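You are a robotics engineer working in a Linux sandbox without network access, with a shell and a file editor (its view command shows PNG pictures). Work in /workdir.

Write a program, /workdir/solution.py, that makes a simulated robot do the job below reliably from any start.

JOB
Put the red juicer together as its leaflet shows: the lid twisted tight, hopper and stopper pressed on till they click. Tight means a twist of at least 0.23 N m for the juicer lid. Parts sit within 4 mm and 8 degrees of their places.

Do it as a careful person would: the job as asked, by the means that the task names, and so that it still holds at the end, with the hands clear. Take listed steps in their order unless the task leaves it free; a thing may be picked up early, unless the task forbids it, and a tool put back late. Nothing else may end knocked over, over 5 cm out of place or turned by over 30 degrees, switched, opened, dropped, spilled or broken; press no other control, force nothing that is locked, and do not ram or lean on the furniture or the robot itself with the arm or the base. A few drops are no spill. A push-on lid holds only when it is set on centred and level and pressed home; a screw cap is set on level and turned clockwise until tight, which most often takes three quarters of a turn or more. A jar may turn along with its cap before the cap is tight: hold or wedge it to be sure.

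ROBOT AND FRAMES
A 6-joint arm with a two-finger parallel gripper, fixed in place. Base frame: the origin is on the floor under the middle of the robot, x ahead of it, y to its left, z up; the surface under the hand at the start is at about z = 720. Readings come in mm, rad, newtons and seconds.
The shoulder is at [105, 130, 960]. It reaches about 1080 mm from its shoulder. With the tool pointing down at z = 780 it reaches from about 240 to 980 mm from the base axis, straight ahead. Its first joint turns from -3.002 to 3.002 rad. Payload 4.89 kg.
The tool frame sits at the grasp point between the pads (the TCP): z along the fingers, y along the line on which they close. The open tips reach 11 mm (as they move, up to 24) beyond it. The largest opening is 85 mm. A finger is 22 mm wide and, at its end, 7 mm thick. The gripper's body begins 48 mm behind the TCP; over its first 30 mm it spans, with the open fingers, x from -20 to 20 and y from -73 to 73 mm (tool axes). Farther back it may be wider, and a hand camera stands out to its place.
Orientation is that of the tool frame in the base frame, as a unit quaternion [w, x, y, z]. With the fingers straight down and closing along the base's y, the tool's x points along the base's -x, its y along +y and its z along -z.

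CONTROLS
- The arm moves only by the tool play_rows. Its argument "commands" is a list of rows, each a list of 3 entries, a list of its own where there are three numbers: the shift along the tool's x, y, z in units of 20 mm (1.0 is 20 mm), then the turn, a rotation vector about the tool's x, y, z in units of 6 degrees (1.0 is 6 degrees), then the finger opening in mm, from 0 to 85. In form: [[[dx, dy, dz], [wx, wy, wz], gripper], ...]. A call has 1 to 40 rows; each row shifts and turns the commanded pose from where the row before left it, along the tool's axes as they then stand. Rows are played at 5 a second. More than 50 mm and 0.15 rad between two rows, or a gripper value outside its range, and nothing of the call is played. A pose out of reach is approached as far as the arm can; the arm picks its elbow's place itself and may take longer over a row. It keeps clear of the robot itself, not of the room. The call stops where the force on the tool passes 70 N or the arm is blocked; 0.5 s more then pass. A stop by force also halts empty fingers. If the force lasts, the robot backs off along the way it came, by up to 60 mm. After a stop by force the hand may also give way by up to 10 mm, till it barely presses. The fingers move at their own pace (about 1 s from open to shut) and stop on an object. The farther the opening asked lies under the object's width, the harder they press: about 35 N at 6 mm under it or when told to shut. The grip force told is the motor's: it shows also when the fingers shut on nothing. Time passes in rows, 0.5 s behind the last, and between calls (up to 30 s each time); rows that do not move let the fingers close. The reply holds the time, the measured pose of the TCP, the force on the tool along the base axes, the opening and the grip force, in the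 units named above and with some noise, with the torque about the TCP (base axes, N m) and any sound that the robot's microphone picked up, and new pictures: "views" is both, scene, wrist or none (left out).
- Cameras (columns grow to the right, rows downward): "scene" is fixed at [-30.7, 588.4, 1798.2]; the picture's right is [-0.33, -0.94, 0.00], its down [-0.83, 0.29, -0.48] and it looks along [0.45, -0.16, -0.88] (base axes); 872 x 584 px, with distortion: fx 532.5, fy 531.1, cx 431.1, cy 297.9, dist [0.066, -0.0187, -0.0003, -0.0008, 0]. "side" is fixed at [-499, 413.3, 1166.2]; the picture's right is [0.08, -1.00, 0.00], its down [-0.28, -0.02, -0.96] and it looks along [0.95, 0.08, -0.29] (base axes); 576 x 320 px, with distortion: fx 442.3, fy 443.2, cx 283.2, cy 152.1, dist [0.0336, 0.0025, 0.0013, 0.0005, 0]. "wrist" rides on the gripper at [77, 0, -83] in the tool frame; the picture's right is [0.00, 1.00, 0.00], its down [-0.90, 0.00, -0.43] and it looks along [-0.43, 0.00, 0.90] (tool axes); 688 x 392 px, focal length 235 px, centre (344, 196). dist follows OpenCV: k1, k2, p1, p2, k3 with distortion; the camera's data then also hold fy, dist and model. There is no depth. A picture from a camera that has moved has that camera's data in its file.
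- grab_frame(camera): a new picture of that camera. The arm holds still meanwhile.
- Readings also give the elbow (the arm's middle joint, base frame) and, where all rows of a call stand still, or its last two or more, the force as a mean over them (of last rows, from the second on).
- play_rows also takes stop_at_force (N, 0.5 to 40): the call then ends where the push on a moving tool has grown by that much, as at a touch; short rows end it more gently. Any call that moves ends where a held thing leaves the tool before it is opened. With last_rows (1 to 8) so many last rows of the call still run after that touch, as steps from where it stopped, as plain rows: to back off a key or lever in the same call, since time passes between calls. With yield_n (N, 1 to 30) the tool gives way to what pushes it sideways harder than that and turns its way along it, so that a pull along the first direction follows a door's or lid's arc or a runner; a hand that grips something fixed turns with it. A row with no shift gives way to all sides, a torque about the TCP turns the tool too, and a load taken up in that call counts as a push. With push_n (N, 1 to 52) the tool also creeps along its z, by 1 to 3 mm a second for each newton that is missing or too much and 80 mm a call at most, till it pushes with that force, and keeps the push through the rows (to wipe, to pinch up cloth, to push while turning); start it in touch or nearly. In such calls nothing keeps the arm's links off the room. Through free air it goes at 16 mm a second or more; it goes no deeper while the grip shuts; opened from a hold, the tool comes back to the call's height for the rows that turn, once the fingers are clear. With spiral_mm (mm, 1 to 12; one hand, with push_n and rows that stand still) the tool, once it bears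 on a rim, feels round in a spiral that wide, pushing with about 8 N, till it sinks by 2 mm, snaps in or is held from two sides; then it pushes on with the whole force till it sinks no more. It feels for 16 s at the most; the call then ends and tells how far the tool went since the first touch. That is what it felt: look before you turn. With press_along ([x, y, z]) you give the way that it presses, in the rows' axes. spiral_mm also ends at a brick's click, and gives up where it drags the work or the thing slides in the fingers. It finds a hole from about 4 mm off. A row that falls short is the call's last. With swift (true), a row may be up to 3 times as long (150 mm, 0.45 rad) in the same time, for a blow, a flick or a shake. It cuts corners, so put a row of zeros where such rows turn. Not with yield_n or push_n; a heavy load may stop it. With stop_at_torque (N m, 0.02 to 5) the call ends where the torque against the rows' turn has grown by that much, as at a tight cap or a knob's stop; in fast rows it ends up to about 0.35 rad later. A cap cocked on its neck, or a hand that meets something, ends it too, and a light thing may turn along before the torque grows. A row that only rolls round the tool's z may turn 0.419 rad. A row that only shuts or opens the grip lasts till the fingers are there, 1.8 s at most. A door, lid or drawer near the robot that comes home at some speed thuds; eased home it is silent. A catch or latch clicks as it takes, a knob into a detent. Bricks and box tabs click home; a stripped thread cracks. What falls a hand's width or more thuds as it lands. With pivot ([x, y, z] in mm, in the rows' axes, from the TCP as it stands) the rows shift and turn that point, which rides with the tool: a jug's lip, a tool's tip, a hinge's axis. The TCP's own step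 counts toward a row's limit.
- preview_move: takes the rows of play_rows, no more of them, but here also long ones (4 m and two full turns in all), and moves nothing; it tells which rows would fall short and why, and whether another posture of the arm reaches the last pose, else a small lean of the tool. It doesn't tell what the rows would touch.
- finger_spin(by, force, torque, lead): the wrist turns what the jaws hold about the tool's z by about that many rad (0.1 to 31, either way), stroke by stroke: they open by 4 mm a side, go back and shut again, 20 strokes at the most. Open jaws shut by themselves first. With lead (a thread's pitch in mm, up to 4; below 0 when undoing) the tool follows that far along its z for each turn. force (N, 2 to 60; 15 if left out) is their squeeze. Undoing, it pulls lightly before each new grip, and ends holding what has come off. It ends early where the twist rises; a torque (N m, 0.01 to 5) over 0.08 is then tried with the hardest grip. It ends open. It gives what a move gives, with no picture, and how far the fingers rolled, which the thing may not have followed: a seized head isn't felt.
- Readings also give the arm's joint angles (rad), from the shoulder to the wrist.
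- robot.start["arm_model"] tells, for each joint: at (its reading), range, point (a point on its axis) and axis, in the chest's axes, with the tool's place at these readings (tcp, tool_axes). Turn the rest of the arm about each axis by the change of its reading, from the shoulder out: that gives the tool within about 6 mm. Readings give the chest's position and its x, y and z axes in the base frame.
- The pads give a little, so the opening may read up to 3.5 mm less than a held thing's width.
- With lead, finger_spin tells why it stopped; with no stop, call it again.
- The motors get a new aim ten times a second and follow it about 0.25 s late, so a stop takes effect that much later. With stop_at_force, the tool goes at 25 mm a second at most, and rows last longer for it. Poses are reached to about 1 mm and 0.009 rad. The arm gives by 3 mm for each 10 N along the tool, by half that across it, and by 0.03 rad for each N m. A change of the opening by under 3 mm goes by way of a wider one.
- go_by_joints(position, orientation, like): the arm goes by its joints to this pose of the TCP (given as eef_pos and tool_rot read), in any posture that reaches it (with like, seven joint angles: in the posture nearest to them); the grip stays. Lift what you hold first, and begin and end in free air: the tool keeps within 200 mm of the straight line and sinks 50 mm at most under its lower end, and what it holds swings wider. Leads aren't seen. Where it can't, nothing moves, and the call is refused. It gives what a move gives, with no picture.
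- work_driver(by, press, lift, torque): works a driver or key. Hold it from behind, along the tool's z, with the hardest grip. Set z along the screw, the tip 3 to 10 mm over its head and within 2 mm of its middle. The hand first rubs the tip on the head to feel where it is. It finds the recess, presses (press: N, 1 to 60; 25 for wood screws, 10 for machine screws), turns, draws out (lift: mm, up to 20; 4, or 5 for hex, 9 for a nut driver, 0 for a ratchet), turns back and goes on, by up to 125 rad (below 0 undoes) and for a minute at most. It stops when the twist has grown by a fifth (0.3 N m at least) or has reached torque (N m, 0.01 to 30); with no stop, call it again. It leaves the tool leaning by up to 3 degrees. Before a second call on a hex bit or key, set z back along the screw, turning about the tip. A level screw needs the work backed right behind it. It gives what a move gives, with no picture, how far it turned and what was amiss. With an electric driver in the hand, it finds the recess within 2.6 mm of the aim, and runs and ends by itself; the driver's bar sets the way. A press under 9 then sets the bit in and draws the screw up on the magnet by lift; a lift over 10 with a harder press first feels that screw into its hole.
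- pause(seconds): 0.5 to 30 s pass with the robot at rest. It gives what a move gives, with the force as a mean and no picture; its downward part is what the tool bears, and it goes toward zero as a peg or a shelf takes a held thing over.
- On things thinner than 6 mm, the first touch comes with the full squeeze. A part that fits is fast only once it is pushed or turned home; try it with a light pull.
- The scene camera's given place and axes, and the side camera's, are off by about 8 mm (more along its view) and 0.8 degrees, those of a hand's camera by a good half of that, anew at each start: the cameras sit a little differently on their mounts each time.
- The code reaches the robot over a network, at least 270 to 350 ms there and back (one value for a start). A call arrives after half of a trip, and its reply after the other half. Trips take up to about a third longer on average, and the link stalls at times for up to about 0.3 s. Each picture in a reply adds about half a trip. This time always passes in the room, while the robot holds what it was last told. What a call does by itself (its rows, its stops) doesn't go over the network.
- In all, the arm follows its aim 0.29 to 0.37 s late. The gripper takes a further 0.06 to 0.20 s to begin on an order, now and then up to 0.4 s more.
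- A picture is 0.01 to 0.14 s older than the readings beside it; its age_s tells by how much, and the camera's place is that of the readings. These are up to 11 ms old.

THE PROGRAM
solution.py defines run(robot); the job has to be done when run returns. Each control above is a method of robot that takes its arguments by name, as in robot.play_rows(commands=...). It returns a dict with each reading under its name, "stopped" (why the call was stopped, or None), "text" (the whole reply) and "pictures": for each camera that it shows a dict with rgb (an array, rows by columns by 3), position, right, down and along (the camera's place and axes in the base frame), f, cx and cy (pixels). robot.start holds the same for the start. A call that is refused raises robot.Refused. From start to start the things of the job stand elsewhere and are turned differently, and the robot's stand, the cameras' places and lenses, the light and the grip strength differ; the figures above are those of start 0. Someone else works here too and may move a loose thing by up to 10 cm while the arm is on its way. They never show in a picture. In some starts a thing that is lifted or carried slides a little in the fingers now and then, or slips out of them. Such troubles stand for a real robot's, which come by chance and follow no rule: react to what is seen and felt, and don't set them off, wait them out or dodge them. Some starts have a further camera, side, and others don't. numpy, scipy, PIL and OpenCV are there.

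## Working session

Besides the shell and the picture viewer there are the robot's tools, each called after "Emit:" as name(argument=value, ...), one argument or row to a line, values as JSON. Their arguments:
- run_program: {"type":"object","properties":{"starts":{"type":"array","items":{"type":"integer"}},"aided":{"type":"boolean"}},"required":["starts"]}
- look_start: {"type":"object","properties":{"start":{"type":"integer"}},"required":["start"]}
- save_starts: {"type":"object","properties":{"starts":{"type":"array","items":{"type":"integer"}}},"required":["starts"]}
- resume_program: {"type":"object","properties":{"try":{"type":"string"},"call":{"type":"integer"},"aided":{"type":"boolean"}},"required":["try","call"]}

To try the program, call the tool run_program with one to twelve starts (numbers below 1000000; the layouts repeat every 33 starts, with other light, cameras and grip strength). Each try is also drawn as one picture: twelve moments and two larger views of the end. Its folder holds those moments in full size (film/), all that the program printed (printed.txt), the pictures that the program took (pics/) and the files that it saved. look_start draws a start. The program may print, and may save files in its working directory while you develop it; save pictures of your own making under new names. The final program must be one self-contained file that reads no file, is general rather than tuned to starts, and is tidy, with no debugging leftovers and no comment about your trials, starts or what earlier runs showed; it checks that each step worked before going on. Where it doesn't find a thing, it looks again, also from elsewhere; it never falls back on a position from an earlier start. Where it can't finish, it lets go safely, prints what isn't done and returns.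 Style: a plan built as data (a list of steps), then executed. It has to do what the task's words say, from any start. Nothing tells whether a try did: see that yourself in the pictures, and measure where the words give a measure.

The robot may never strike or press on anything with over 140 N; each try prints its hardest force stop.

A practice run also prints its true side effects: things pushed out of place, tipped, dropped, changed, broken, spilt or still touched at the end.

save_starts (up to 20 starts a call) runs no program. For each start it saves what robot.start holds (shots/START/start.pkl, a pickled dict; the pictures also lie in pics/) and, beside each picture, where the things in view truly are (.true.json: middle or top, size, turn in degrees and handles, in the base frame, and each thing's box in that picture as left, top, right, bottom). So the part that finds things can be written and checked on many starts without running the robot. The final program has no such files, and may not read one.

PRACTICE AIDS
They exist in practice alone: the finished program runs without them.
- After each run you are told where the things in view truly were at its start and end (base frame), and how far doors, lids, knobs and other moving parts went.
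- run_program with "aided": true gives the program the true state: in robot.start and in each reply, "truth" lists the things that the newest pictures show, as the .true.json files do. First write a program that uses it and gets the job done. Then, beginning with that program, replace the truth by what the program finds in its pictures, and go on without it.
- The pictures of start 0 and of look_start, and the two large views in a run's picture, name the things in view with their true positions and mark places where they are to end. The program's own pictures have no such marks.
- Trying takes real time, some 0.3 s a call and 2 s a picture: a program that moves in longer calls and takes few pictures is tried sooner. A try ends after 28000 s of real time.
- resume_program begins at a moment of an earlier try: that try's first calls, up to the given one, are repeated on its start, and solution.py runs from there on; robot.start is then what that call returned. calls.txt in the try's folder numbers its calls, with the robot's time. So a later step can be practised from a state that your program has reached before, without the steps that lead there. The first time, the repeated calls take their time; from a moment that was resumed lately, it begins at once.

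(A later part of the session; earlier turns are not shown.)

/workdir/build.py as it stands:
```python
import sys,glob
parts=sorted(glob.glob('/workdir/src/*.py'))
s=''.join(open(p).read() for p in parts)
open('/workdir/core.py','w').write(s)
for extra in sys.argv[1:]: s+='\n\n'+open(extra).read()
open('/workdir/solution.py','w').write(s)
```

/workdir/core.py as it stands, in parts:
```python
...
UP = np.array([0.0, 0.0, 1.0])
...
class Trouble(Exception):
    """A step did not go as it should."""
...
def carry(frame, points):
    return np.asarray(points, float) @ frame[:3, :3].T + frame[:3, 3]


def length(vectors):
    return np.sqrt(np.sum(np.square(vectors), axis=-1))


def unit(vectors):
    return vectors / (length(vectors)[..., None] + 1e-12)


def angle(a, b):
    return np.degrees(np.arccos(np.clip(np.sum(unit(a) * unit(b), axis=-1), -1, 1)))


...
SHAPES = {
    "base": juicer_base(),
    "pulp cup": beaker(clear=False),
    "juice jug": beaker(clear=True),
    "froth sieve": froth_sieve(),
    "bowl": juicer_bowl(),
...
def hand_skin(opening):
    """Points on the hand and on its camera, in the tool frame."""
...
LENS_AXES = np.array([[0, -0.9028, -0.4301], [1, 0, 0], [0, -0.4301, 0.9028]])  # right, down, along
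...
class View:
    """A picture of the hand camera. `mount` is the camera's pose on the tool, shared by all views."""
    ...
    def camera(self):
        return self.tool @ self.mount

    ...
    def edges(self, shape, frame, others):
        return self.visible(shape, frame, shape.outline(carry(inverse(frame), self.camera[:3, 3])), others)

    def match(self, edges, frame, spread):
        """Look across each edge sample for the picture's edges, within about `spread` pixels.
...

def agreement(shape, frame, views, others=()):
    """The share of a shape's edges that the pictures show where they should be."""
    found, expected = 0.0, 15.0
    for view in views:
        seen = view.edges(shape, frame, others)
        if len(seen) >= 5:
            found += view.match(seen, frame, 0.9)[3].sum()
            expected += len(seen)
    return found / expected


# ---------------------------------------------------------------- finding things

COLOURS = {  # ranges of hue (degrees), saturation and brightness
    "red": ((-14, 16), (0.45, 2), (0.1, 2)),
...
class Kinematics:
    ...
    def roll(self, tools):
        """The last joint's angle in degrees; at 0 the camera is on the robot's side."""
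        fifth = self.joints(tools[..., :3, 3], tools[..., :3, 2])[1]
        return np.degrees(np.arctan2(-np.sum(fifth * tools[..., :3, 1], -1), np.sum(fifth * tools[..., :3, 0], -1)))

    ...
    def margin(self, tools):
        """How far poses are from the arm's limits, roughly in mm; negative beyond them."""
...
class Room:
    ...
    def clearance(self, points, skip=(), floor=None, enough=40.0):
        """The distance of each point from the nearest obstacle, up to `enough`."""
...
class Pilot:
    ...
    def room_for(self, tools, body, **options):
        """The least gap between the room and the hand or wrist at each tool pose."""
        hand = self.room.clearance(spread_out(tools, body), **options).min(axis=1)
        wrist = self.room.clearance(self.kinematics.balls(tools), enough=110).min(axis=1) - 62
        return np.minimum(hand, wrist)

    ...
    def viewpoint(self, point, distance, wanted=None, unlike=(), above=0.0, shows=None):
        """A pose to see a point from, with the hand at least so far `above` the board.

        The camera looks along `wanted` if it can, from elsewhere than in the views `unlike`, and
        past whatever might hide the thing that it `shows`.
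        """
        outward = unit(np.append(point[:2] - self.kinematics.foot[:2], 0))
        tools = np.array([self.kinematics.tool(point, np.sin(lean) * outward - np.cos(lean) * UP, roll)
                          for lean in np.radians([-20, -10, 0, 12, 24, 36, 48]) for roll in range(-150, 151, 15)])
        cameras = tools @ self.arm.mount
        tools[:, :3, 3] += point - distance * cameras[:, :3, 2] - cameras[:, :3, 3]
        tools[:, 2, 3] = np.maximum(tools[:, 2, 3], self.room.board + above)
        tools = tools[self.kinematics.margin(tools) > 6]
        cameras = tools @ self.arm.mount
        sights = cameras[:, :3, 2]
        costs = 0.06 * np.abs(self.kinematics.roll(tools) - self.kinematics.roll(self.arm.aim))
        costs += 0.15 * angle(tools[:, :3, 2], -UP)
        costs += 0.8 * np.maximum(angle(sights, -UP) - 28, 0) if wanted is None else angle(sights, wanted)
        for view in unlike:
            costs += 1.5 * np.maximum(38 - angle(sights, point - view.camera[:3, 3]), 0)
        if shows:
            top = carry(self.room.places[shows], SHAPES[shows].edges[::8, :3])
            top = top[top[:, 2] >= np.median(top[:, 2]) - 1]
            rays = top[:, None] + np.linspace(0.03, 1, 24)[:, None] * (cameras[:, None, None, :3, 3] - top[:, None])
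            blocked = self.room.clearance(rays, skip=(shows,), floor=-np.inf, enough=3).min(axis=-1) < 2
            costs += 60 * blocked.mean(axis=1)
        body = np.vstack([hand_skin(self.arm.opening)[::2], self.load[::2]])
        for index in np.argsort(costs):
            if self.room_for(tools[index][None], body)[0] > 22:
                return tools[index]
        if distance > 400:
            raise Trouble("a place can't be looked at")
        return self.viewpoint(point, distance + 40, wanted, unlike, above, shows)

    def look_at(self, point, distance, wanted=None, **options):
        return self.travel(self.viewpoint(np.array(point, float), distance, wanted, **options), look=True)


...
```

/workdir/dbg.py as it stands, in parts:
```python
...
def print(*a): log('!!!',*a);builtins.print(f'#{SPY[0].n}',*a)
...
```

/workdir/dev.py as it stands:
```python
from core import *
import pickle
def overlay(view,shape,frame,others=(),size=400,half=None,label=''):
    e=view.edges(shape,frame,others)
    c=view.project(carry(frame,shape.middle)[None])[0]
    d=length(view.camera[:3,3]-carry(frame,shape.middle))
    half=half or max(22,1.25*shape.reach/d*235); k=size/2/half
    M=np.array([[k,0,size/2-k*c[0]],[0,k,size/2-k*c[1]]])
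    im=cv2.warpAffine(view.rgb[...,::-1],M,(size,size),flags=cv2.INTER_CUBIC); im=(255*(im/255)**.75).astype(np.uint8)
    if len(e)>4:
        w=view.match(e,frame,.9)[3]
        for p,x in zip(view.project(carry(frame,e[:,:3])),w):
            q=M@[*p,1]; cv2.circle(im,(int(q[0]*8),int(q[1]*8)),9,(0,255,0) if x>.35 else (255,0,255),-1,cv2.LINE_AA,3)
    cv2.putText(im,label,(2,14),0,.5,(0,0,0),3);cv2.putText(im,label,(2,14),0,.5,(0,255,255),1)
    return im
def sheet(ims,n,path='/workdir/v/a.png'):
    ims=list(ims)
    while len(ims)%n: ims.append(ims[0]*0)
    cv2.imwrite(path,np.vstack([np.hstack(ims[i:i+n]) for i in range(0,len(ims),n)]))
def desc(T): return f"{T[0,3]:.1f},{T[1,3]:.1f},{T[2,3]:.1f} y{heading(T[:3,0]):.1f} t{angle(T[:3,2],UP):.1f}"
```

Emit:
run_program(
  starts=[0,1,3,4],
)

```text
start 0: the program ran to its end; ended at 728 s after 220 calls; force stops 0; side effects: none; picture: runs/011_start0/film.png
truly, at the start (base frame, mm): juice jug middle [598.0, 168.0, 772.0], turned 120.0 degrees; pulp cup middle [664.0, 32.0, 772.0], turned -67.0 degrees; froth sieve middle [409.0, 267.0, 738.0], turned 20.0 degrees; juicer bowl middle [400.0, 665.0, 762.0], turned -45.0 degrees; hub seal middle [762.0, 366.0, 733.0], turned 41.0 degrees; wiper frame middle [165.0, 616.0, 754.0], turned -132.0 degrees; strainer cone middle [877.0, 317.0, 762.0], turned 128.0 degrees; juicer auger middle [470.0, 181.0, 758.0], turned 127.0 degrees; food pusher middle [368.0, 358.0, 772.0], turned -3.0 degrees; juicer lid middle [293.0, 500.0, 770.0], turned 73.0 degrees; feed hopper middle [999.0, 165.0, 747.0], turned 130.0 degrees; drip stopper middle [780.0, 69.0, 739.0], turned 14.0 degrees
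truly, at the end (base frame, mm): juice jug middle [653.0, 321.0, 782.0], turned -45.0 degrees; pulp cup middle [490.0, 482.0, 782.0], turned 135.0 degrees; froth sieve middle [654.0, 321.0, 825.0], turned -45.0 degrees; juicer bowl middle [572.0, 401.0, 897.0], turned -44.0 degrees; wiper frame middle [572.0, 402.0, 894.0], turned -130.0 degrees; strainer cone middle [572.0, 402.0, 905.0], turned 140.0 degrees; juicer auger middle [571.0, 402.0, 912.0], turned 128.0 degrees; food pusher middle [570.0, 403.0, 1003.0], turned 0.0 degrees; juicer lid middle [571.0, 402.0, 961.0], turned -24.0 degrees; feed hopper middle [571.0, 402.0, 1012.0], turned 127.0 degrees; drip stopper middle [640.0, 336.0, 886.0], turned 122.0 degrees
#219 The juicer is put together.

start 1: the program ran to its end; ended at 1315 s after 329 calls; force stops 0; side effects: none; picture: runs/011_start1/film.png
truly, at the start (base frame, mm): juice jug middle [610.0, 198.0, 770.0], turned -168.0 degrees; pulp cup middle [800.0, 293.0, 772.0], turned -137.0 degrees; froth sieve middle [384.0, 419.0, 736.0], turned -129.0 degrees; juicer bowl middle [344.0, 841.0, 762.0], turned 140.0 degrees; hub seal middle [700.0, 591.0, 733.0], turned -9.0 degrees; wiper frame middle [92.0, 803.0, 754.0], turned -23.0 degrees; strainer cone middle [721.0, 390.0, 765.0], turned 161.0 degrees; juicer auger middle [275.0, 532.0, 759.0], turned -91.0 degrees; food pusher middle [437.0, 283.0, 764.0], turned -8.0 degrees; juicer lid middle [243.0, 691.0, 770.0], turned 140.0 degrees; feed hopper middle [948.0, 371.0, 747.0], turned -115.0 degrees; drip stopper middle [525.0, 733.0, 739.0], turned 32.0 degrees
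truly, at the end (base frame, mm): juice jug middle [617.0, 496.0, 782.0], turned 135.0 degrees; pulp cup middle [455.0, 661.0, 782.0], turned 135.0 degrees; froth sieve middle [617.0, 494.0, 825.0], turned 135.0 degrees; juicer bowl middle [536.0, 577.0, 897.0], turned -45.0 degrees; hub seal middle [535.0, 578.0, 873.0], turned -11.0 degrees; wiper frame middle [92.0, 803.0, 754.0], turned -23.0 degrees; strainer cone middle [721.0, 390.0, 765.0], turned 161.0 degrees; juicer auger middle [275.0, 532.0, 759.0], turned -90.0 degrees; food pusher middle [437.0, 283.0, 764.0], turned -8.0 degrees; juicer lid middle [242.0, 691.0, 770.0], turned 140.0 degrees; feed hopper middle [948.0, 371.0, 747.0], turned -115.0 degrees; drip stopper middle [591.0, 264.0, 739.0], turned 35.0 degrees
#23 aside stopper
#54 the juice jug is no longer where it was
#58 the juice jug is no longer where it was
#171 the hub seal is nowhere to be seen
#210 the hub seal is nowhere to be seen
#249 the hub seal is nowhere to be seen
#288 the hub seal is nowhere to be seen
#327 the hub seal is nowhere to be seen
#328 Not done: hub seal, wiper frame, strainer, auger, lid, hopper, pusher, stopper

start 3: the program ran to its end; ended at 828 s after 225 calls; force stops 0; side effects: none; picture: runs/011_start3/film.png
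truly, at the start (base frame, mm): juice jug middle [689.0, 594.0, 768.0], turned -22.0 degrees; pulp cup middle [645.0, 168.0, 772.0], turned -116.0 degrees; froth sieve middle [501.0, 228.0, 736.0], turned -108.0 degrees; juicer bowl middle [329.0, 807.0, 762.0], turned -45.0 degrees; hub seal middle [424.0, 399.0, 733.0], turned -121.0 degrees; wiper frame middle [83.0, 824.0, 754.0], turned 41.0 degrees; strainer cone middle [738.0, 405.0, 765.0], turned -45.0 degrees; juicer auger middle [589.0, 665.0, 759.0], turned 63.0 degrees; food pusher middle [148.0, 478.0, 764.0], turned 132.0 degrees; juicer lid middle [251.0, 664.0, 770.0], turned 53.0 degrees; feed hopper middle [890.0, 316.0, 750.0], turned -69.0 degrees; drip stopper middle [600.0, 361.0, 739.0], turned 50.0 degrees; juicer base middle [501.0, 543.0, 815.0], turned -45.0 degrees; oak board middle [469.0, 525.0, 724.0], turned -45.0 degrees
truly, at the end (base frame, mm): juice jug middle [581.0, 462.0, 782.0], turned 135.0 degrees; pulp cup middle [418.0, 625.0, 782.0], turned 135.0 degrees; froth sieve middle [579.0, 461.0, 825.0], turned -45.0 degrees; juicer bowl middle [502.0, 541.0, 897.0], turned -45.0 degrees; hub seal middle [500.0, 543.0, 873.0], turned -165.0 degrees; wiper frame middle [502.0, 542.0, 894.0], turned -2.0 degrees; strainer cone middle [501.0, 544.0, 905.0], turned -35.0 degrees; juicer auger middle [501.0, 543.0, 912.0], turned 69.0 degrees; food pusher middle [500.0, 542.0, 1003.0], turned 126.0 degrees; juicer lid middle [501.0, 543.0, 961.0], turned -79.0 degrees; feed hopper middle [501.0, 543.0, 1012.0], turned -60.0 degrees; drip stopper middle [569.0, 475.0, 886.0], turned 33.0 degrees
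#224 The juicer is put together.

start 4: the program ran to its end; ended at 819 s after 245 calls; force stops 0; side effects: none; picture: runs/011_start4/film.png
truly, at the start (base frame, mm): juice jug middle [833.0, -135.0, 771.0], turned -34.0 degrees; pulp cup middle [597.0, -479.0, 772.0], turned 170.0 degrees; froth sieve middle [668.0, -333.0, 739.0], turned -73.0 degrees; juicer bowl middle [753.0, 238.0, 762.0], turned -90.0 degrees; hub seal middle [437.0, -11.0, 725.0], turned -71.0 degrees; wiper frame middle [600.0, 378.0, 754.0], turned 83.0 degrees; strainer cone middle [844.0, -330.0, 762.0], turned 145.0 degrees; juicer auger middle [438.0, -158.0, 754.0], turned -28.0 degrees; food pusher middle [525.0, -355.0, 772.0], turned -163.0 degrees; juicer lid middle [507.0, 191.0, 770.0], turned -11.0 degrees; feed hopper middle [808.0, -538.0, 748.0], turned -21.0 degrees; drip stopper middle [563.0, 31.0, 739.0], turned -40.0 degrees
truly, at the end (base frame, mm): juice jug middle [688.0, -184.0, 782.0], turned -90.0 degrees; pulp cup middle [688.0, 44.0, 782.0], turned 91.0 degrees; froth sieve middle [687.0, -184.0, 825.0], turned -90.0 degrees; juicer bowl middle [688.0, -71.0, 897.0], turned -91.0 degrees; hub seal middle [688.0, -68.0, 873.0], turned -70.0 degrees; wiper frame middle [688.0, -67.0, 894.0], turned 83.0 degrees; strainer cone middle [687.0, -68.0, 905.0], turned 150.0 degrees; juicer auger middle [688.0, -69.0, 912.0], turned -30.0 degrees; food pusher middle [688.0, -69.0, 1003.0], turned 178.0 degrees; juicer lid middle [688.0, -69.0, 962.0], turned -97.0 degrees; feed hopper middle [688.0, -69.0, 1012.0], turned -37.0 degrees; drip stopper middle [687.0, -165.0, 886.0], turned -16.0 degrees; juicer base middle [688.0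, -70.0, 815.0], turned -90.0 degrees; packing ring middle [553.0, -170.0, 733.0], turned 90.0 degrees; oak board middle [653.0, -60.0, 724.0], turned -90.0 degrees
#222 the stopper does not sit in its place
#244 The juicer is put together.
```

```bash
cd /workdir && cat > shots.py <<'E'
"""shots.py run 'name[:tag],...' size cols [from to]"""
from dev import *
import sys
def load(run):
    S,ALL,mount,places=pickle.load(open(f'/workdir/runs/{run}/shots.pkl','rb'))
    def view(n):
        png,tool,op=ALL[n];A=tool[:3,:3]@LENS_AXES
        v=View(dict(rgb=cv2.imdecode(png,1),right=A[:,0],down=A[:,1],along=A[:,2],f=FOCAL(run),cx=344,cy=196),tool[:3,3],op,mount);v.n=n
        return v
    return S,ALL,view,mount,places
def FOCAL(run):
    import glob,json
    return json.load(open(sorted(glob.glob(f'/workdir/runs/{run}/pics/*wrist.json'))[0]))['f']
if __name__=='__main__':
    S,ALL,view,mount,places=load(sys.argv[1]);ims=[]
    lo,hi=map(int,sys.argv[5:7]) if len(sys.argv)>5 else (0,9999)
    for tag,n,name,F,others in S:
        if lo<=n<=hi and any(k=='all' or k==name or k==f'{name}:{tag}' for k in sys.argv[2].split(',')):
            ims.append(overlay(view(n),SHAPES[name],F,[(SHAPES[k],p) for k,p in others],size=int(sys.argv[3]),label=f'{name} {tag}{n}'))
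    sheet(ims,int(sys.argv[4]))
E
ls runs/011_start1 runs/011_start1/pics | head -20; cat runs/011_start1/pics/$(ls runs/011_start1/pics | grep wrist.json | head -1); grep -v '^  #' runs/011_start1/log.txt | cut -c1-600 | head -90
```

```text
runs/011_start1:
calls.txt
film
film.png
log.txt
pics
printed.txt
shots.pkl
solution.py

runs/011_start1/pics:
000_scene.json
000_scene.png
000_side.json
000_side.png
000_wrist.json
000_wrist.png
001_wrist.json
001_wrist.png
002_wrist.json
{"position": [427.6, 167.6, 1223.9], "right": [0.0006, 1.0, 0.0018], "down": [0.9022, -0.0013, 0.4312], "along": [0.4312, 0.0014, -0.9022], "f": 235.2, "cx": 344.0, "cy": 196.0, "age_s": 0.031}calibrate True 538.0,575.0,718.8 y134 t0.0 535.5,578.1,725.0 y-45 t0.0 [4.3,0.8,-8.7]r[-0.5,-0.1,-0.0]
search_round wiper frame [ 91. 806. 749.] 200 True 92.0,803.6,724.4 y0 t0.2
search_round pusher [437. 284. 762.] 200 True 437.4,283.2,717.7 y0 t0.2
search_round stopper [528. 732. 735.] 200 True 525.3,732.9,724.3 y-0 t3.3
survey () pulp cup 800.1,293.6,723.9 y43 t0.7; juice jug 415.0,288.9,747.9 y135 t90.4; froth sieve 385.5,421.2,722.3 y50 t9.5; bowl 345.6,842.1,725.6 y140 t0.3; hub seal 701.9,593.2,725.1 y-45 t0.8; wiper frame 92.0,803.6,724.4 y0 t0.2; strainer 722.0,389.7,725.9 y-47 t0.8; auger 278.8,536.8,724.1 y-44 t10.6; lid 243.1,691.1,726.2 y-49 t1.1; hopper 944.6,367.4,723.0 y-47 t14.2; pusher 437.4,283.2,717.7 y0 t0.2; packing ring 512.4,413.3,726.1 y-45 t6.3; stopper 525.3,732.9,724.3 y-0 t3.3
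measure stopper 526.0,733.6,724.0 y-1 t0.0 0.56
!!! aside stopper
pick stopper w18.6 pitch0 roll5
measure stopper 525.9,733.5,724.1 y-3 t0.0 0.59
inhand [-0.0,-0.6,1.3]r[-0.3,0.4,0.1] at 525.0,735.1,760.5 y-3 t0.9 0.47
inhand [-0.3,-0.6,1.4]r[-0.8,1.0,0.1] at 593.3,262.8,745.0 y0 t0.8 0.47
lower 588.9,266.0,725.0 y0 t0.0 drop 0.0
inhand [-0.4,-0.7,1.4]r[-1.0,1.2,0.1] at 592.3,263.7,740.5 y0 t1.0 0.46
inhand [-0.6,-0.8,1.4]r[-1.2,1.5,0.1] at 591.4,263.4,725.0 y-0 t4.5 0.4
lowered [2.4,-2.7,0.1]r[-4.4,-1.1,-0.1]
===== pulp cup
measure pulp cup 800.6,292.6,725.4 y43 t0.0 0.53
pick pulp cup w58 pitch0 roll-31
measure pulp cup 800.6,292.8,725.3 y43 t0.0 0.57
inhand [3.0,-0.4,-1.9]r[-0.0,-1.5,0.0] at 805.2,295.2,758.8 y43 t1.6 0.65
inhand [-1.0,-0.1,-0.1]r[0.1,0.3,-0.7] at 453.8,662.7,757.8 y-46 t2.0 0.63
inhand [-1.1,-0.2,0.1]r[0.0,0.3,-0.8] at 455.9,659.8,755.9 y-46 t0.2 0.63
lower 454.9,660.1,735.0 y-45 t0.0 drop 0.0
inhand [-1.2,-0.3,0.1]r[-0.1,0.3,-1.0] at 454.2,661.3,736.2 y-46 t0.3 0.63
lowered [-1.4,0.3,1.2]r[-0.0,0.3,-0.1]
measure pulp cup 454.7,660.0,735.0 y-44 t0.0 0.54
SITS pulp cup True [-0.  -0.2  0. ] tilt 0.0 yaw 1.5 click False
===== juice jug
measure juice jug 413.0,290.5,747.3 y134 t86.5 0.41
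pick juice jug w2.5 pitch30 roll-4
measure juice jug 413.0,290.5,747.3 y134 t86.5 0.3
!!! the juice jug is no longer where it was
===== juice jug
measure juice jug 413.4,289.2,751.7 y134 t86.5 0.42
pick juice jug w2.5 pitch30 roll-4
measure juice jug 413.4,289.2,751.7 y134 t86.5 0.31
!!! the juice jug is no longer where it was
===== juice jug
measure juice jug 413.4,289.2,751.7 y134 t86.5 0.13
search_round juice jug [445. 320. 754.] 180 False None
search_round juice jug [445. 320. 754.] 300 True 610.7,188.1,724.2 y23 t6.9
measure juice jug 611.7,190.0,723.6 y23 t6.6 0.59
pick juice jug w58 pitch0 roll-20
measure juice jug 611.1,189.9,723.2 y23 t6.1 0.64
inhand [-0.1,0.6,-0.1]r[0.6,-0.4,0.4] at 611.6,190.5,758.6 y24 t6.7 0.59
inhand [0.3,0.5,-0.6]r[0.2,-0.9,-0.1] at 616.4,496.1,755.5 y-46 t0.7 0.57
lower 616.2,496.1,735.0 y-45 t0.0 drop 0.0
inhand [0.6,0.2,-0.5]r[-0.0,-1.6,-0.5] at 616.3,495.9,735.8 y-46 t0.8 0.63
lowered [0.2,-0.0,0.9]r[-0.0,-0.8,-0.3]
measure juice jug 616.9,495.0,736.6 y-45 t0.0 0.66
SITS juice jug True [ 1.3 -0.3  1.6] tilt 0.0 yaw 0.2 click False
===== froth sieve
measure froth sieve 385.0,420.1,722.3 y50 t9.3 0.7
pick froth sieve w58 pitch0 roll-13
measure froth sieve 385.1,420.0,722.5 y50 t8.6 0.7
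inhand [0.1,-0.3,1.1]r[0.1,-0.4,-0.3] at 384.4,420.2,757.1 y50 t9.0 0.7
inhand [-0.2,0.1,1.3]r[0.4,-0.4,-0.4] at 616.8,495.4,842.0 y-45 t0.3 0.71
lower 616.9,495.0,812.6 y-45 t0.0 drop 0.0
inhand [0.0,0.1,1.3]r[0.6,-0.1,-0.4] at 616.8,494.1,813.6 y-45 t0.3 0.72
lowered [0.5,-0.7,1.0]r[0.3,-0.1,0.0]
measure froth sieve 617.1,494.3,811.3 y-45 t0.0 0.72
SITS froth sieve True [ 0.6 -0.3 -1.3] tilt 0.0 yaw 0.0 click False
===== bowl
measure bowl 345.4,840.3,725.5 y139 t0.0 0.64
pick bowl w4 pitch0 roll-29
measure bowl 345.2,840.0,725.1 y139 t0.0 0.62
inhand [1.0,1.2,-0.7]r[0.5,-1.1,0.6] at 342.6,839.7,759.3 y140 t1.3 0.65
inhand [1.2,1.5,-0.7]r[0.5,-1.3,0.5] at 536.1,578.4,914.6 y-45 t0.3 0.63
lower 535.5,578.1,860.0 y-45 t0.0 drop 0.0
inhand [2.4,-0.2,-0.1]r[-1.8,-3.2,-0.0] at 535.5,577.3,872.5 y-46 t2.8 0.59
inhand [2.5,-0.6,0.3]r[-2.7,-2.9,-0.2] at 534.9,579.0,868.2 y-45 t7.8 0.62
inhand [3.0,-0.9,0.1]r[-2.8,-3.4,0.3] at 533.1,579.1,909.6 y-45 t8.1 0.68
inhand [2.8,-0.8,0.4]r[-3.0,-3.1,0.0] at 536.9,579.3,861.4 y-46 t0.4 0.66
lowered [0.1,1.8,1.4]r[0.2,0.4,-0.7]
measure bowl 536.5,578.4,860.4 y-46 t0.0 0.65
SITS bowl True [0.4 0.9 0.4] tilt 0.0 yaw -0.7 click False
===== hub seal
measure hub seal 699.9,591.0,724.2 y-45 t0.0 0.55
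pick hub seal w37.4 pitch0 roll-56
measure hub seal 700.4,591.4,724.1 y-45 t3.6 0.59
inhand [0.1,0.1,0.1]r[-0.9,0.6,0.1] at 700.9,591.7,759.8 y-45 t3.3 0.5
inhand [0.5,-0.1,0.9]r[-0.6,1.3,0.1] at 539.0,579.0,894.8 y-46 t1.0 0.51
lower 536.5,578.4,865.4 y-46 t0.0 drop 8.0
inhand [0.1,0.2,-0.5]r[-1.3,1.3,0.1] at 535.2,578.6,870.8 y-46 t0.6 0.44
lowered [-0.6,-0.7,6.2]r[-0.1,-0.3,0.0]
measure hub seal 536.5,578.4,865.4 y-46 t0.0 0.3
search_round hub seal [536. 578. 870.] 180 True 675.8,449.5,739.5 y50 t75.0
measure hub seal 675.8,449.5,739.5 y50 t75.0 0.06
search_round hub seal [680. 453. 741.] 180 False None
search_round hub seal [680. 453. 741.] 300 False None
```

```bash
cd /workdir && python3 shots.py 011_start1 'hub seal:m,juice jug:m,juice jug:exp' 300 5 0 125; grep -n 'hub seal' runs/011_start{0,3,4}/log.txt | grep -v pick | cut -c1-150
```

```text
runs/011_start0/log.txt:17:survey () pulp cup 663.9,31.1,729.6 y113 t0.8; juice jug 597.6,167.8,728.8 y121 t0.2; froth sieve 410.6,269.1,728.0 y20 t9.
runs/011_start0/log.txt:129:===== hub seal
runs/011_start0/log.txt:132:measure hub seal 762.1,366.4,727.7 y-45 t0.0 0.58
runs/011_start0/log.txt:135:measure hub seal 762.1,366.3,727.6 y-45 t0.0 0.61
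runs/011_start0/log.txt:155:measure hub seal 571.9,401.6,868.6 y-45 t0.0 0.41
runs/011_start0/log.txt:156:SITS hub seal True [-0.   0.2  0.1] tilt 0.0 yaw 0.1 click False
runs/011_start3/log.txt:32:survey () pulp cup 645.0,167.7,727.8 y64 t1.0; juice jug 685.5,590.5,722.7 y-22 t5.3; froth sieve 501.7,229.6,724.1 y72 t7.
runs/011_start3/log.txt:144:===== hub seal
runs/011_start3/log.txt:147:measure hub seal 489.6,187.1,739.7 y64 t83.8 0.0
runs/011_start3/log.txt:148:search_round hub seal [491. 192. 740.] 180 False None
runs/011_start3/log.txt:151:search_round hub seal [491. 192. 740.] 300 True 426.0,400.8,726.6 y-0 t2.5
runs/011_start3/log.txt:154:measure hub seal 424.5,398.8,727.0 y-0 t0.0 0.56
runs/011_start3/log.txt:157:measure hub seal 424.4,398.7,727.1 y-0 t0.0 0.58
runs/011_start3/log.txt:175:measure hub seal 500.7,543.7,866.8 y-46 t0.0 0.57
runs/011_start3/log.txt:176:SITS hub seal True [-0.7 -0.2 -0.5] tilt 0.0 yaw 0.1 click False
runs/011_start4/log.txt:17:survey () pulp cup 596.3,-478.9,725.7 y-10 t0.8; juice jug 827.6,-135.6,726.1 y-33 t8.1; froth sieve 667.9,-332.6,725.9 y-7
runs/011_start4/log.txt:129:===== hub seal
runs/011_start4/log.txt:132:measure hub seal 437.9,-11.2,715.5 y-90 t4.0 0.62
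runs/011_start4/log.txt:135:measure hub seal 437.9,-11.3,715.5 y-90 t3.8 0.66
runs/011_start4/log.txt:153:measure hub seal 688.0,-69.6,863.7 y-90 t0.0 0.66
runs/011_start4/log.txt:154:SITS hub seal True [-0.5 -0.  -1.7] tilt 0.0 yaw 0.3 click False
```

View /workdir/v/a.png

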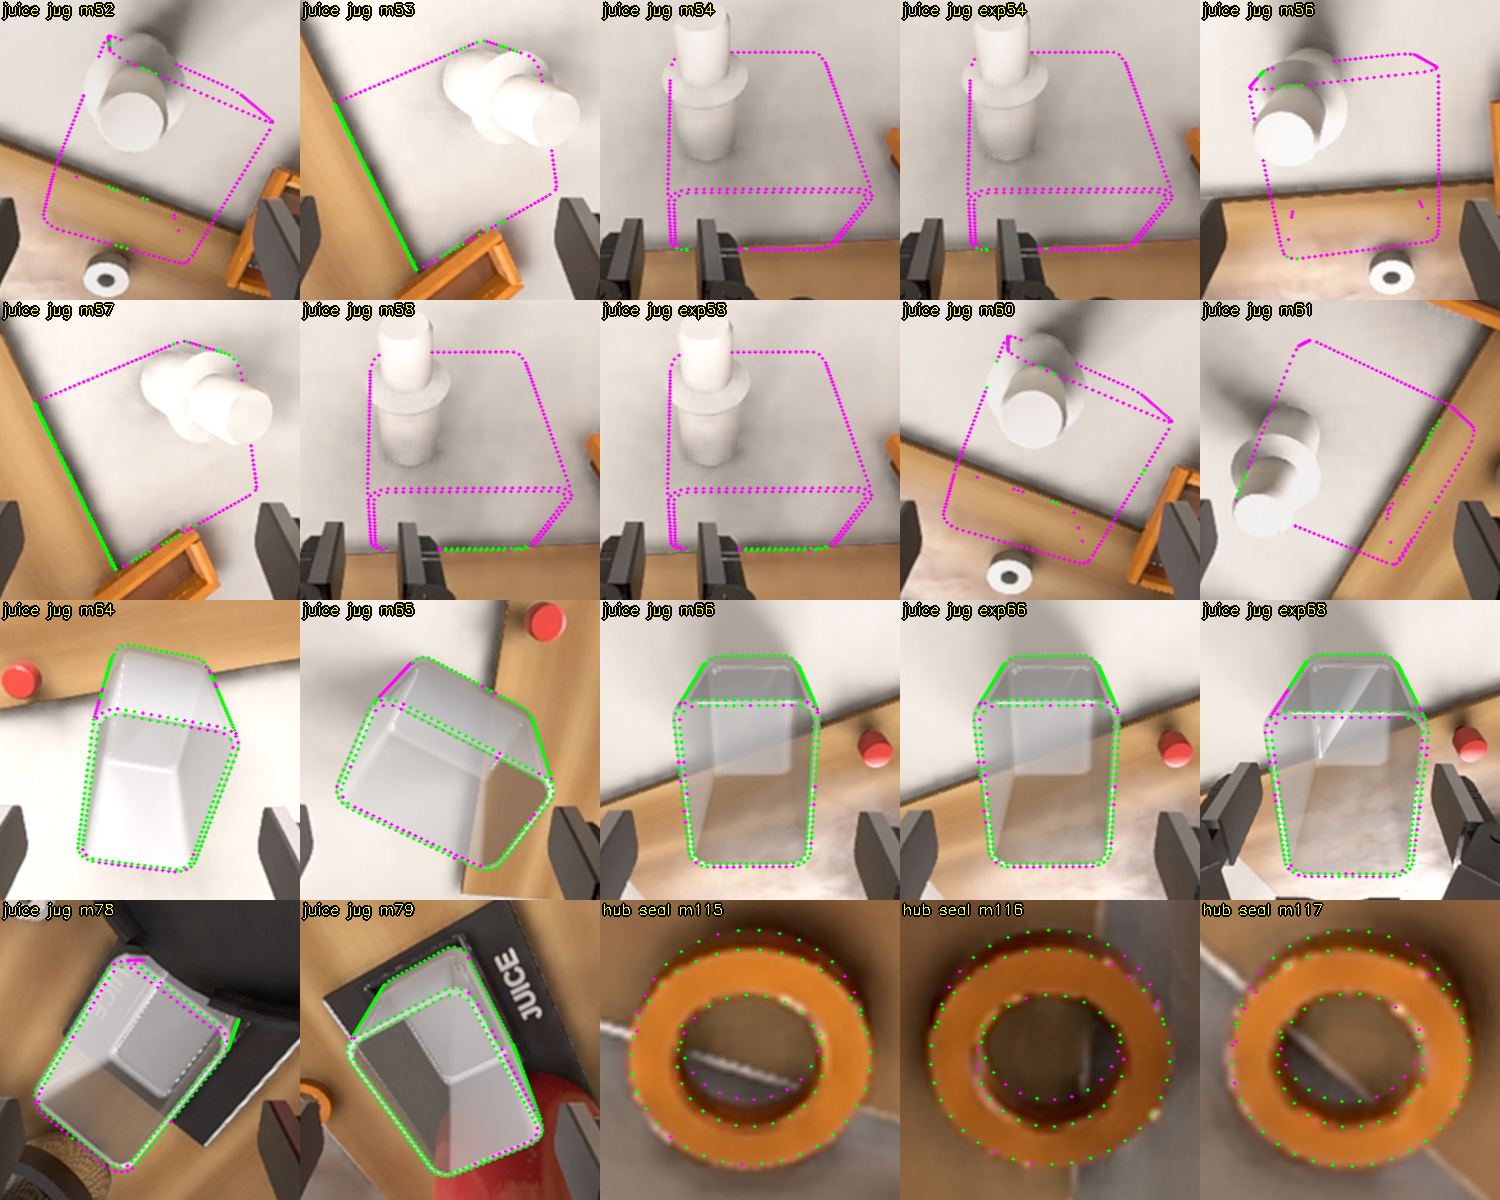

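```bash
cd /workdir && python3 shots.py 011_start1 'hub seal:m,hub seal:hand' 300 4 119 130; grep -v '^  #' runs/011_start4/log.txt | sed -n '/===== lid/,$p' | cut -c1-200; sed -n '/===== stopper/,$p' runs/011_start4/log.txt | grep '^  #' | cut -c1-250
```

```text
===== lid
measure lid 506.9,191.1,724.3 y-94 t0.0 0.63
pick lid w46 pitch0 roll-4
measure lid 506.8,191.1,724.3 y-93 t0.0 0.63
inhand [0.3,-0.6,1.3]r[-0.3,-0.2,0.0] at 507.1,193.1,759.1 y-93 t0.1 0.56
inhand [0.1,-0.1,1.4]r[0.1,0.0,0.0] at 689.0,-69.3,946.3 y-90 t0.3 0.73
lower 688.0,-70.0,917.4 y-90 t0.0 drop 0.0
inhand [-0.2,0.4,1.5]r[0.7,0.4,0.0] at 688.1,-70.0,917.8 y-90 t0.5 0.72
lowered [-0.0,0.2,0.4]r[0.4,0.3,0.0]
measure lid 687.7,-70.3,917.2 y-95 t0.0 0.69
SITS lid True [ 0.2 -0.2 -0.2] tilt 0.0 yaw -4.8 click False
measure lid 688.0,-69.8,915.5 y-105 t0.0 0.7
SITS lid True [-0.2  0.  -1.9] tilt 0.0 yaw -15.1 click False
===== hopper
measure hopper 805.1,-534.4,723.7 y-96 t15.1 0.63
pick hopper w4 pitch45 roll-53
measure hopper 805.0,-534.5,723.8 y-91 t15.2 0.53
inhand [1.0,-0.9,1.6]r[0.5,-1.9,-0.2] at 805.1,-535.1,762.0 y-91 t13.6 0.59
inhand [0.9,-0.6,1.4]r[0.7,-1.6,-0.1] at 688.2,-68.9,1017.4 y-105 t0.4 0.52
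lower 688.0,-69.8,987.0 y-105 t0.0 drop 0.0
inhand [1.2,-0.7,1.0]r[0.7,-1.6,-0.1] at 687.7,-71.6,987.9 y-106 t0.4 0.54
lowered [1.8,0.2,1.0]r[0.1,-0.4,-0.2]
measure hopper 687.8,-69.3,986.9 y-106 t0.0 0.65
SITS hopper True [-0.5 -0.3 -0.1] tilt 0.0 yaw -0.2 click True
===== pusher
measure pusher 525.2,-354.9,724.8 y-88 t0.0 0.64
pick pusher w26 pitch0 roll-7
measure pusher 525.1,-354.9,724.8 y-87 t0.0 0.63
inhand [-0.6,-0.0,-0.6]r[-0.1,0.5,0.1] at 526.2,-354.7,759.3 y-87 t0.3 0.62
inhand [-0.9,0.4,-0.3]r[0.4,0.6,0.1] at 690.6,-68.5,1022.3 y-105 t0.5 0.51
lower 687.8,-69.3,955.9 y-106 t0.0 drop 0.0
inhand [-1.6,-0.4,0.1]r[-0.1,1.1,0.1] at 687.3,-69.8,956.1 y-105 t0.7 0.58
lowered [0.7,-0.3,0.2]r[-0.5,0.5,0.2]
measure pusher 687.8,-70.9,955.7 y-99 t0.0 0.62
SITS pusher True [ 1.5  0.4 -0.2] tilt 0.0 yaw 6.6 click False
===== stopper
measure stopper 562.9,30.9,722.1 y-86 t0.0 0.48
spout 687.6,-69.4,860.9 y-90 t0.0 -90.2363846449286
pick stopper w18.6 pitch12 roll-1
measure stopper 563.1,31.2,723.6 y-84 t0.0 0.45
inhand [0.3,0.8,1.5]r[-1.3,1.1,0.1] at 563.7,32.2,759.4 y-84 t1.4 0.41
inhand [0.3,1.1,1.1]r[-1.4,1.3,0.1] at 687.5,-165.0,893.6 y-30 t0.1 0.44
lower 687.2,-165.9,871.4 y-30 t0.0 drop 0.0
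inhand [0.0,0.5,1.3]r[-2.1,1.6,0.1] at 686.5,-166.9,879.5 y-30 t0.8 0.36
inhand [-0.7,-2.2,3.0]r[-4.1,2.2,0.1] at 687.4,-167.8,873.7 y-30 t2.9 0.44
lowered [1.1,-1.5,2.3]r[-2.9,0.5,0.3]
measure stopper 690.5,-163.8,874.7 y-31 t0.0 0.64
measure stopper 690.7,-163.2,873.6 y-32 t0.0 0.63
SITS stopper False [-2.7  3.5  2.2] tilt 0.0 yaw 58.6 click True
!!! the stopper does not sit in its place
===== stopper
measure stopper 692.7,-166.1,871.6 y-32 t0.0 0.39
SITS stopper False [0.2 5.5 0.3] tilt 0.0 yaw 57.8 click True
spout 688.2,-68.7,860.8 y-89 t0.0 -89.1230453353302
pick stopper w18.6 pitch12 roll-104
measure stopper 689.5,-167.0,873.5 y-28 t0.0 0.58
inhand [-1.4,4.8,0.3]r[18.9,5.5,0.1] at 690.9,-159.1,906.4 y-27 t20.1 0.31
inhand [0.6,-2.2,0.6]r[-7.0,-2.0,-0.0] at 685.0,-163.3,898.1 y-147 t27.0 0.3
inhand [0.5,-1.4,0.2]r[-7.9,-2.1,-0.0] at 691.1,-168.4,895.3 y-59 t1.1 0.41
lower 689.7,-165.2,871.3 y-59 t0.0 drop 0.0
inhand [0.5,-1.8,-0.1]r[-9.0,-2.3,-0.0] at 689.0,-165.3,881.1 y-59 t1.2 0.39
inhand [0.7,-2.3,0.1]r[-10.1,-2.7,-0.0] at 685.7,-166.0,872.0 y-59 t2.4 0.36
lowered [-1.4,-3.8,0.8]r[-2.4,-0.4,0.0]
measure stopper 688.2,-162.9,873.6 y-60 t0.0 0.63
SITS stopper True [-2.4 -1.4  2.4] tilt 0.0 yaw 29.2 click True
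!!! The juicer is put together.
  #199 play15P  [573.8,42.5,775.5]F[-0.2,0.9,-0.8] w85.0
  #200 play22P  [562.8,15.6,777.4]F[1.3,0.0,0.5] w85.0
  #201 play21P  [693.2,-181.8,919.1]F[0.5,1.0,-0.1] w85.0
  #202 play2P  [693.3,-181.7,919.3]F[0.1,-0.8,-0.7] w85.0
  #203 play30P  [550.3,33.0,806.8]F[0.2,-1.1,-0.1] w32.8
  #204 play1 stop6 [556.8,31.5,771.1]F[0.2,0.0,-0.2] w32.8
  #205 play2P stop6 [558.7,33.1,760.8]F[-0.1,0.4,0.4] w32.8
  #206 play4  [558.7,33.1,760.9]F[-0.4,0.5,0.4] w18.8
  #207 play3P  [558.7,33.2,795.8]F[1.7,0.3,0.3] w18.8
  #208 play25P  [682.7,-169.0,930.2]F[0.8,0.3,0.4] w18.8
  #209 play2 stop6 [682.2,-170.4,919.4]F[0.7,0.7,0.1] w18.8
  #210 play2P stop5 [682.2,-170.6,916.0]F[0.6,-0.8,1.3] w18.8 stopped in row 1: FORCE
  #211 play8 push10 spir4 [685.0,-169.3,908.6]F[-1.8,1.0,3.6] w18.8 the tool went since the first touch: [2.9, 1.2, -7.1] stopped in row 8: it sank and bears again, or is held from two sides
  #212 play2P  [685.0,-169.3,908.5]F[-1.4,2.1,3.7] w18.8
  #213 play3  [685.1,-169.3,908.6]F[0.4,0.0,0.3] w26.5
  #214 play2 stop12 [675.2,-176.8,966.7]F[-0.3,-0.3,-0.7] w26.5
  #215 play39P  [692.4,-184.9,918.4]F[-0.4,0.0,0.3] w85.2
  #216 play2P  [692.4,-184.9,918.6]F[0.1,-0.4,0.1] w85.2
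  #217 play13  [699.9,-174.5,941.8]F[-0.3,0.1,0.0] w0.0
  #218 play1 stop4 [700.8,-174.7,921.6]F[0.0,-0.3,-0.8] w0.0 heard: snap stopped in row 1: FORCE
  #219 play1  [700.8,-174.4,952.2]F[0.4,0.1,-0.6] w0.0
  #220 play1 stop12 [720.5,-191.5,985.8]F[-0.4,-0.2,-0.4] w0.0
  #221 play18P  [697.0,-180.5,922.3]F[-0.2,0.2,0.8] w85.2
  #222 play2P  [697.0,-180.5,922.4]F[0.2,-0.1,-0.3] w85.2
  #223 play1 stop12 [711.1,-183.3,965.2]F[-0.5,-0.6,-0.2] w85.2
  #224 play40  [636.5,-148.2,1095.4]F[-0.5,0.8,0.1] w85.2
  #225 play5P  [638.3,-150.0,933.7]F[-0.2,0.5,0.1] w85.2
  #226 play2P  [638.4,-150.0,933.9]F[0.6,0.2,-0.1] w85.2
  #227 play40  [696.1,-180.4,955.9]F[0.5,0.2,0.1] w85.2
  #228 play2P  [695.6,-179.6,920.7]F[0.1,0.6,0.6] w85.2
  #229 play2P  [695.6,-179.6,920.8]F[0.7,0.5,0.3] w85.2
  #230 play32P  [688.0,-179.0,956.9]F[0.2,0.1,0.7] w33.5
  #231 play1 stop6 [688.8,-171.9,921.2]F[0.5,-0.1,-0.3] w33.5
  #232 play2P stop6 [688.1,-170.9,910.2]F[0.3,0.2,-0.7] w33.5
  #233 play4  [688.1,-170.9,910.3]F[-0.3,0.0,0.6] w18.6
  #234 play3P  [689.0,-168.2,943.9]F[-0.6,4.8,-2.5] w18.6 heard: pop
  #235 play21P  [693.2,-170.7,933.8]F[-0.4,-0.6,0.5] w18.6
  #236 play18P  [686.0,-173.4,932.5]F[0.1,0.2,0.2] w18.6
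  #237 play2 stop6 [683.8,-170.7,919.6]F[-0.6,-0.4,0.0] w18.6
  #238 play2P stop5 [683.7,-170.6,918.4]F[-0.7,0.1,0.5] w18.6 stopped in row 1: FORCE
  #239 play8 push10 spir4 [680.9,-171.0,909.3]F[-0.8,0.3,0.9] w18.6 the tool went since the first touch: [-2.8, -0.1, -8.6] heard: snap stopped in row 8: it sank and bears again, or is held from two sides
  #240 play2P  [680.9,-171.0,909.3]F[-0.3,1.5,1.8] w18.6
  #241 play3  [680.9,-171.0,909.3]F[-1.6,-0.6,-0.3] w27.4
  #242 play1 stop12 [670.1,-183.7,951.4]F[-0.7,-0.4,0.4] w27.4
  #243 play40P  [696.3,-183.5,922.9]F[0.3,-0.4,-0.4] w85.4
  #244 play2P  [696.3,-183.5,922.7]F[0.0,-0.7,-0.3] w85.4
  #245 play23  [449.5,-0.9,1106.8]F[-1.0,0.0,0.0] w85.4
```

View /workdir/v/a.png

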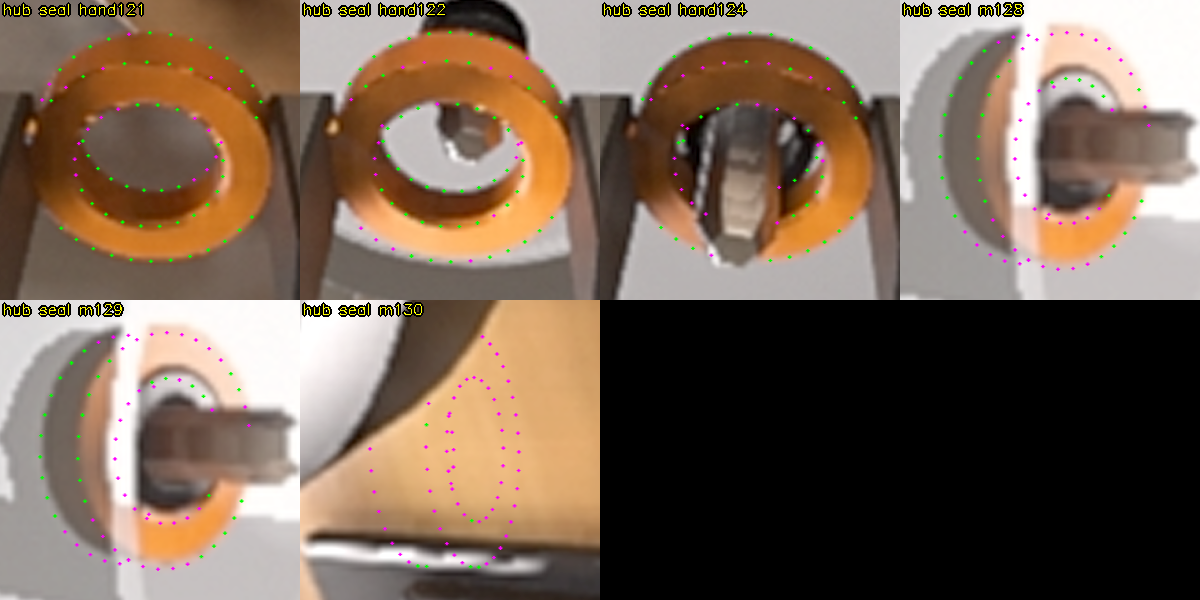

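```bash
cd /workdir && python3 - <<'E'
import re
def sub(path,a,b):
    s=open(path).read();assert s.count(a)==1,(path,a[:40],s.count(a));open(path,'w').write(s.replace(a,b))
s=open('src/e_room.py').read()
i=s.index("        cameras = tools @ self.arm.mount\n        tools[:, :3, 3] +=");j=s.index("    def look_at")
s=s[:i]+'''        cameras = tools @ self.arm.mount
        tools = np.tile(tools, (5, 1, 1, 1))
        for farther, group in zip((0, 35, 70, 120, 190), tools):
            group[:, :3, 3] += point - (distance + farther) * cameras[:, :3, 2] - cameras[:, :3, 3]
        tools[..., 2, 3] = np.maximum(tools[..., 2, 3], self.room.board + above)
        tools = tools[self.kinematics.margin(tools) > 6]
        cameras = tools @ self.arm.mount
        sights = cameras[:, :3, 2]
        costs = 0.06 * np.abs(self.kinematics.roll(tools) - self.kinematics.roll(self.arm.aim))
        costs += 0.15 * angle(tools[:, :3, 2], -UP) + 0.2 * length(cameras[:, :3, 3] - point)
        costs += 0.8 * np.maximum(angle(sights, -UP) - 28, 0) if wanted is None else angle(sights, wanted)
        for view in unlike:
            costs += 1.5 * np.maximum(38 - angle(sights, point - view.camera[:3, 3]), 0)
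        if shows:
            top = carry(self.room.places[shows], SHAPES[shows].edges[:, :3])
            top = top[top[:, 2] >= np.percentile(top[:, 2], 60) - 1]
            top = top[::len(top) // 10 + 1, None]
            rays = top + np.arange(5, 150, 5)[:, None] * unit(cameras[:, None, None, :3, 3] - top)
            blocked = self.room.clearance(rays, skip=(shows,), floor=-np.inf, enough=3).min(axis=-1) < 1.5
            costs += 80 * blocked.mean(axis=1)
        body = np.vstack([hand_skin(self.arm.opening)[::2], self.load[::2]])
        for batch in np.array_split(np.argsort(costs), len(costs) // 20 + 1):
            clear = batch[self.room_for(tools[batch], body) > 22]
            if len(clear):
                return tools[clear[0]]
        raise Trouble("a place can't be looked at")

'''+s[j:]
open('src/e_room.py','w').write(s)
s=open('src/b_sight.py').read()
i=s.index("def agreement")
s=s[:i]+'''def agreement(shape, frame, views, others=()):
    """The share of a shape's edges that the pictures show where they should be; one direction alone counts little."""
    found, expected = 0.0, 15.0
    for view in views:
        seen = view.edges(shape, frame, others)
        if len(seen) >= 5:
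            _, slope, _, weight = view.match(seen, frame, 0.9)
            normals = unit(slope[:, :2])
            shown, whole = (np.linalg.det(normals.T @ (normals * share[:, None]) + 0.2 * np.eye(2))
                            for share in (weight, np.ones(len(seen))))
            found += len(seen) * np.sqrt(shown / whole)
            expected += len(seen)
    return found / expected
'''
open('src/b_sight.py','w').write(s)
E
cp core.py core_old.py; python3 build.py dbg.py
cat > t7.py <<'E'
import sys,core,core_old,shots,numpy as np
from core import *
for run in sys.argv[1:]:
    S,ALL,view,mount,places=shots.load(run);out=[]
    for tag,n,name,F,others in S:
        v=view(n);o=[(SHAPES[k],p) for k,p in others]
        a,b=core_old.agreement(SHAPES[name],F,[v],o),agreement(SHAPES[name],F,[v],o)
        if b<0.42 or a-b>.06: out.append(f'{name[:7]}:{tag}{n} {a:.2f}>{b:.2f}')
    print(run,len(S),'; '.join(out))
E
python3 t7.py 011_start{0,1,3,4}
```

```text
011_start0 122 stopper:hand212 0.42>0.41; stopper:hand213 0.36>0.35; stopper:hand215 0.31>0.32
011_start1 75 stopper:hand33 0.40>0.39; juice j:m52 0.08>0.08; juice j:m53 0.62>0.37; juice j:m54 0.03>0.03; juice j:exp54 0.03>0.03; juice j:m56 0.07>0.06; juice j:m57 0.63>0.38; juice j:m58 0.10>0.07; juice j:exp58 0.10>0.07; juice j:m60 0.07>0.07; juice j:m61 0.10>0.04; juice j:m78 0.51>0.44; hub sea:m128 0.28>0.26; hub sea:m129 0.27>0.25; hub sea:m130 0.08>0.10; hub sea:m131 0.04>0.06
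011_start3 127 froth s:m59 0.58>0.47; hub sea:m91 0.02>0.02; hub sea:m92 0.00>0.01; auger:exp144 0.41>0.41; stopper:hand214 0.32>0.32; stopper:hand215 0.39>0.41; stopper:hand218 0.29>0.25; stopper:hand220 0.38>0.38
011_start4 140 straine:exp116 0.42>0.41; hopper:m170 0.34>0.29; hopper:exp170 0.34>0.29; hopper:exp172 0.26>0.22; stopper:m199 0.42>0.42; stopper:m203 0.39>0.39; stopper:exp203 0.39>0.39; stopper:exp205 0.35>0.33; stopper:hand207 0.41>0.39; stopper:hand210 0.36>0.32; stopper:exp232 0.26>0.26; stopper:hand234 0.31>0.30; stopper:hand235 0.30>0.26; stopper:hand236 0.41>0.40; stopper:hand238 0.39>0.37; stopper:hand240 0.36>0.30
```

```bash
cd /workdir && python3 - <<'E'
from dev import *
import shots
ims=[]
for run,ns in (('011_start4',(170,172,199,203,205,207,208,210)),('011_start3',(214,215,218,220)),('011_start0',(212,213,215))):
    S,ALL,view,mount,places=shots.load(run);done=set()
    for tag,n,name,F,others in S:
        if n in ns and n not in done:
            done.add(n);ims.append(overlay(view(n),SHAPES[name],F,[(SHAPES[k],p) for k,p in others],size=280,label=f'{run[-1]} {name} {tag}{n}'))
sheet(ims,5)
E
```

```text
(no output)
```

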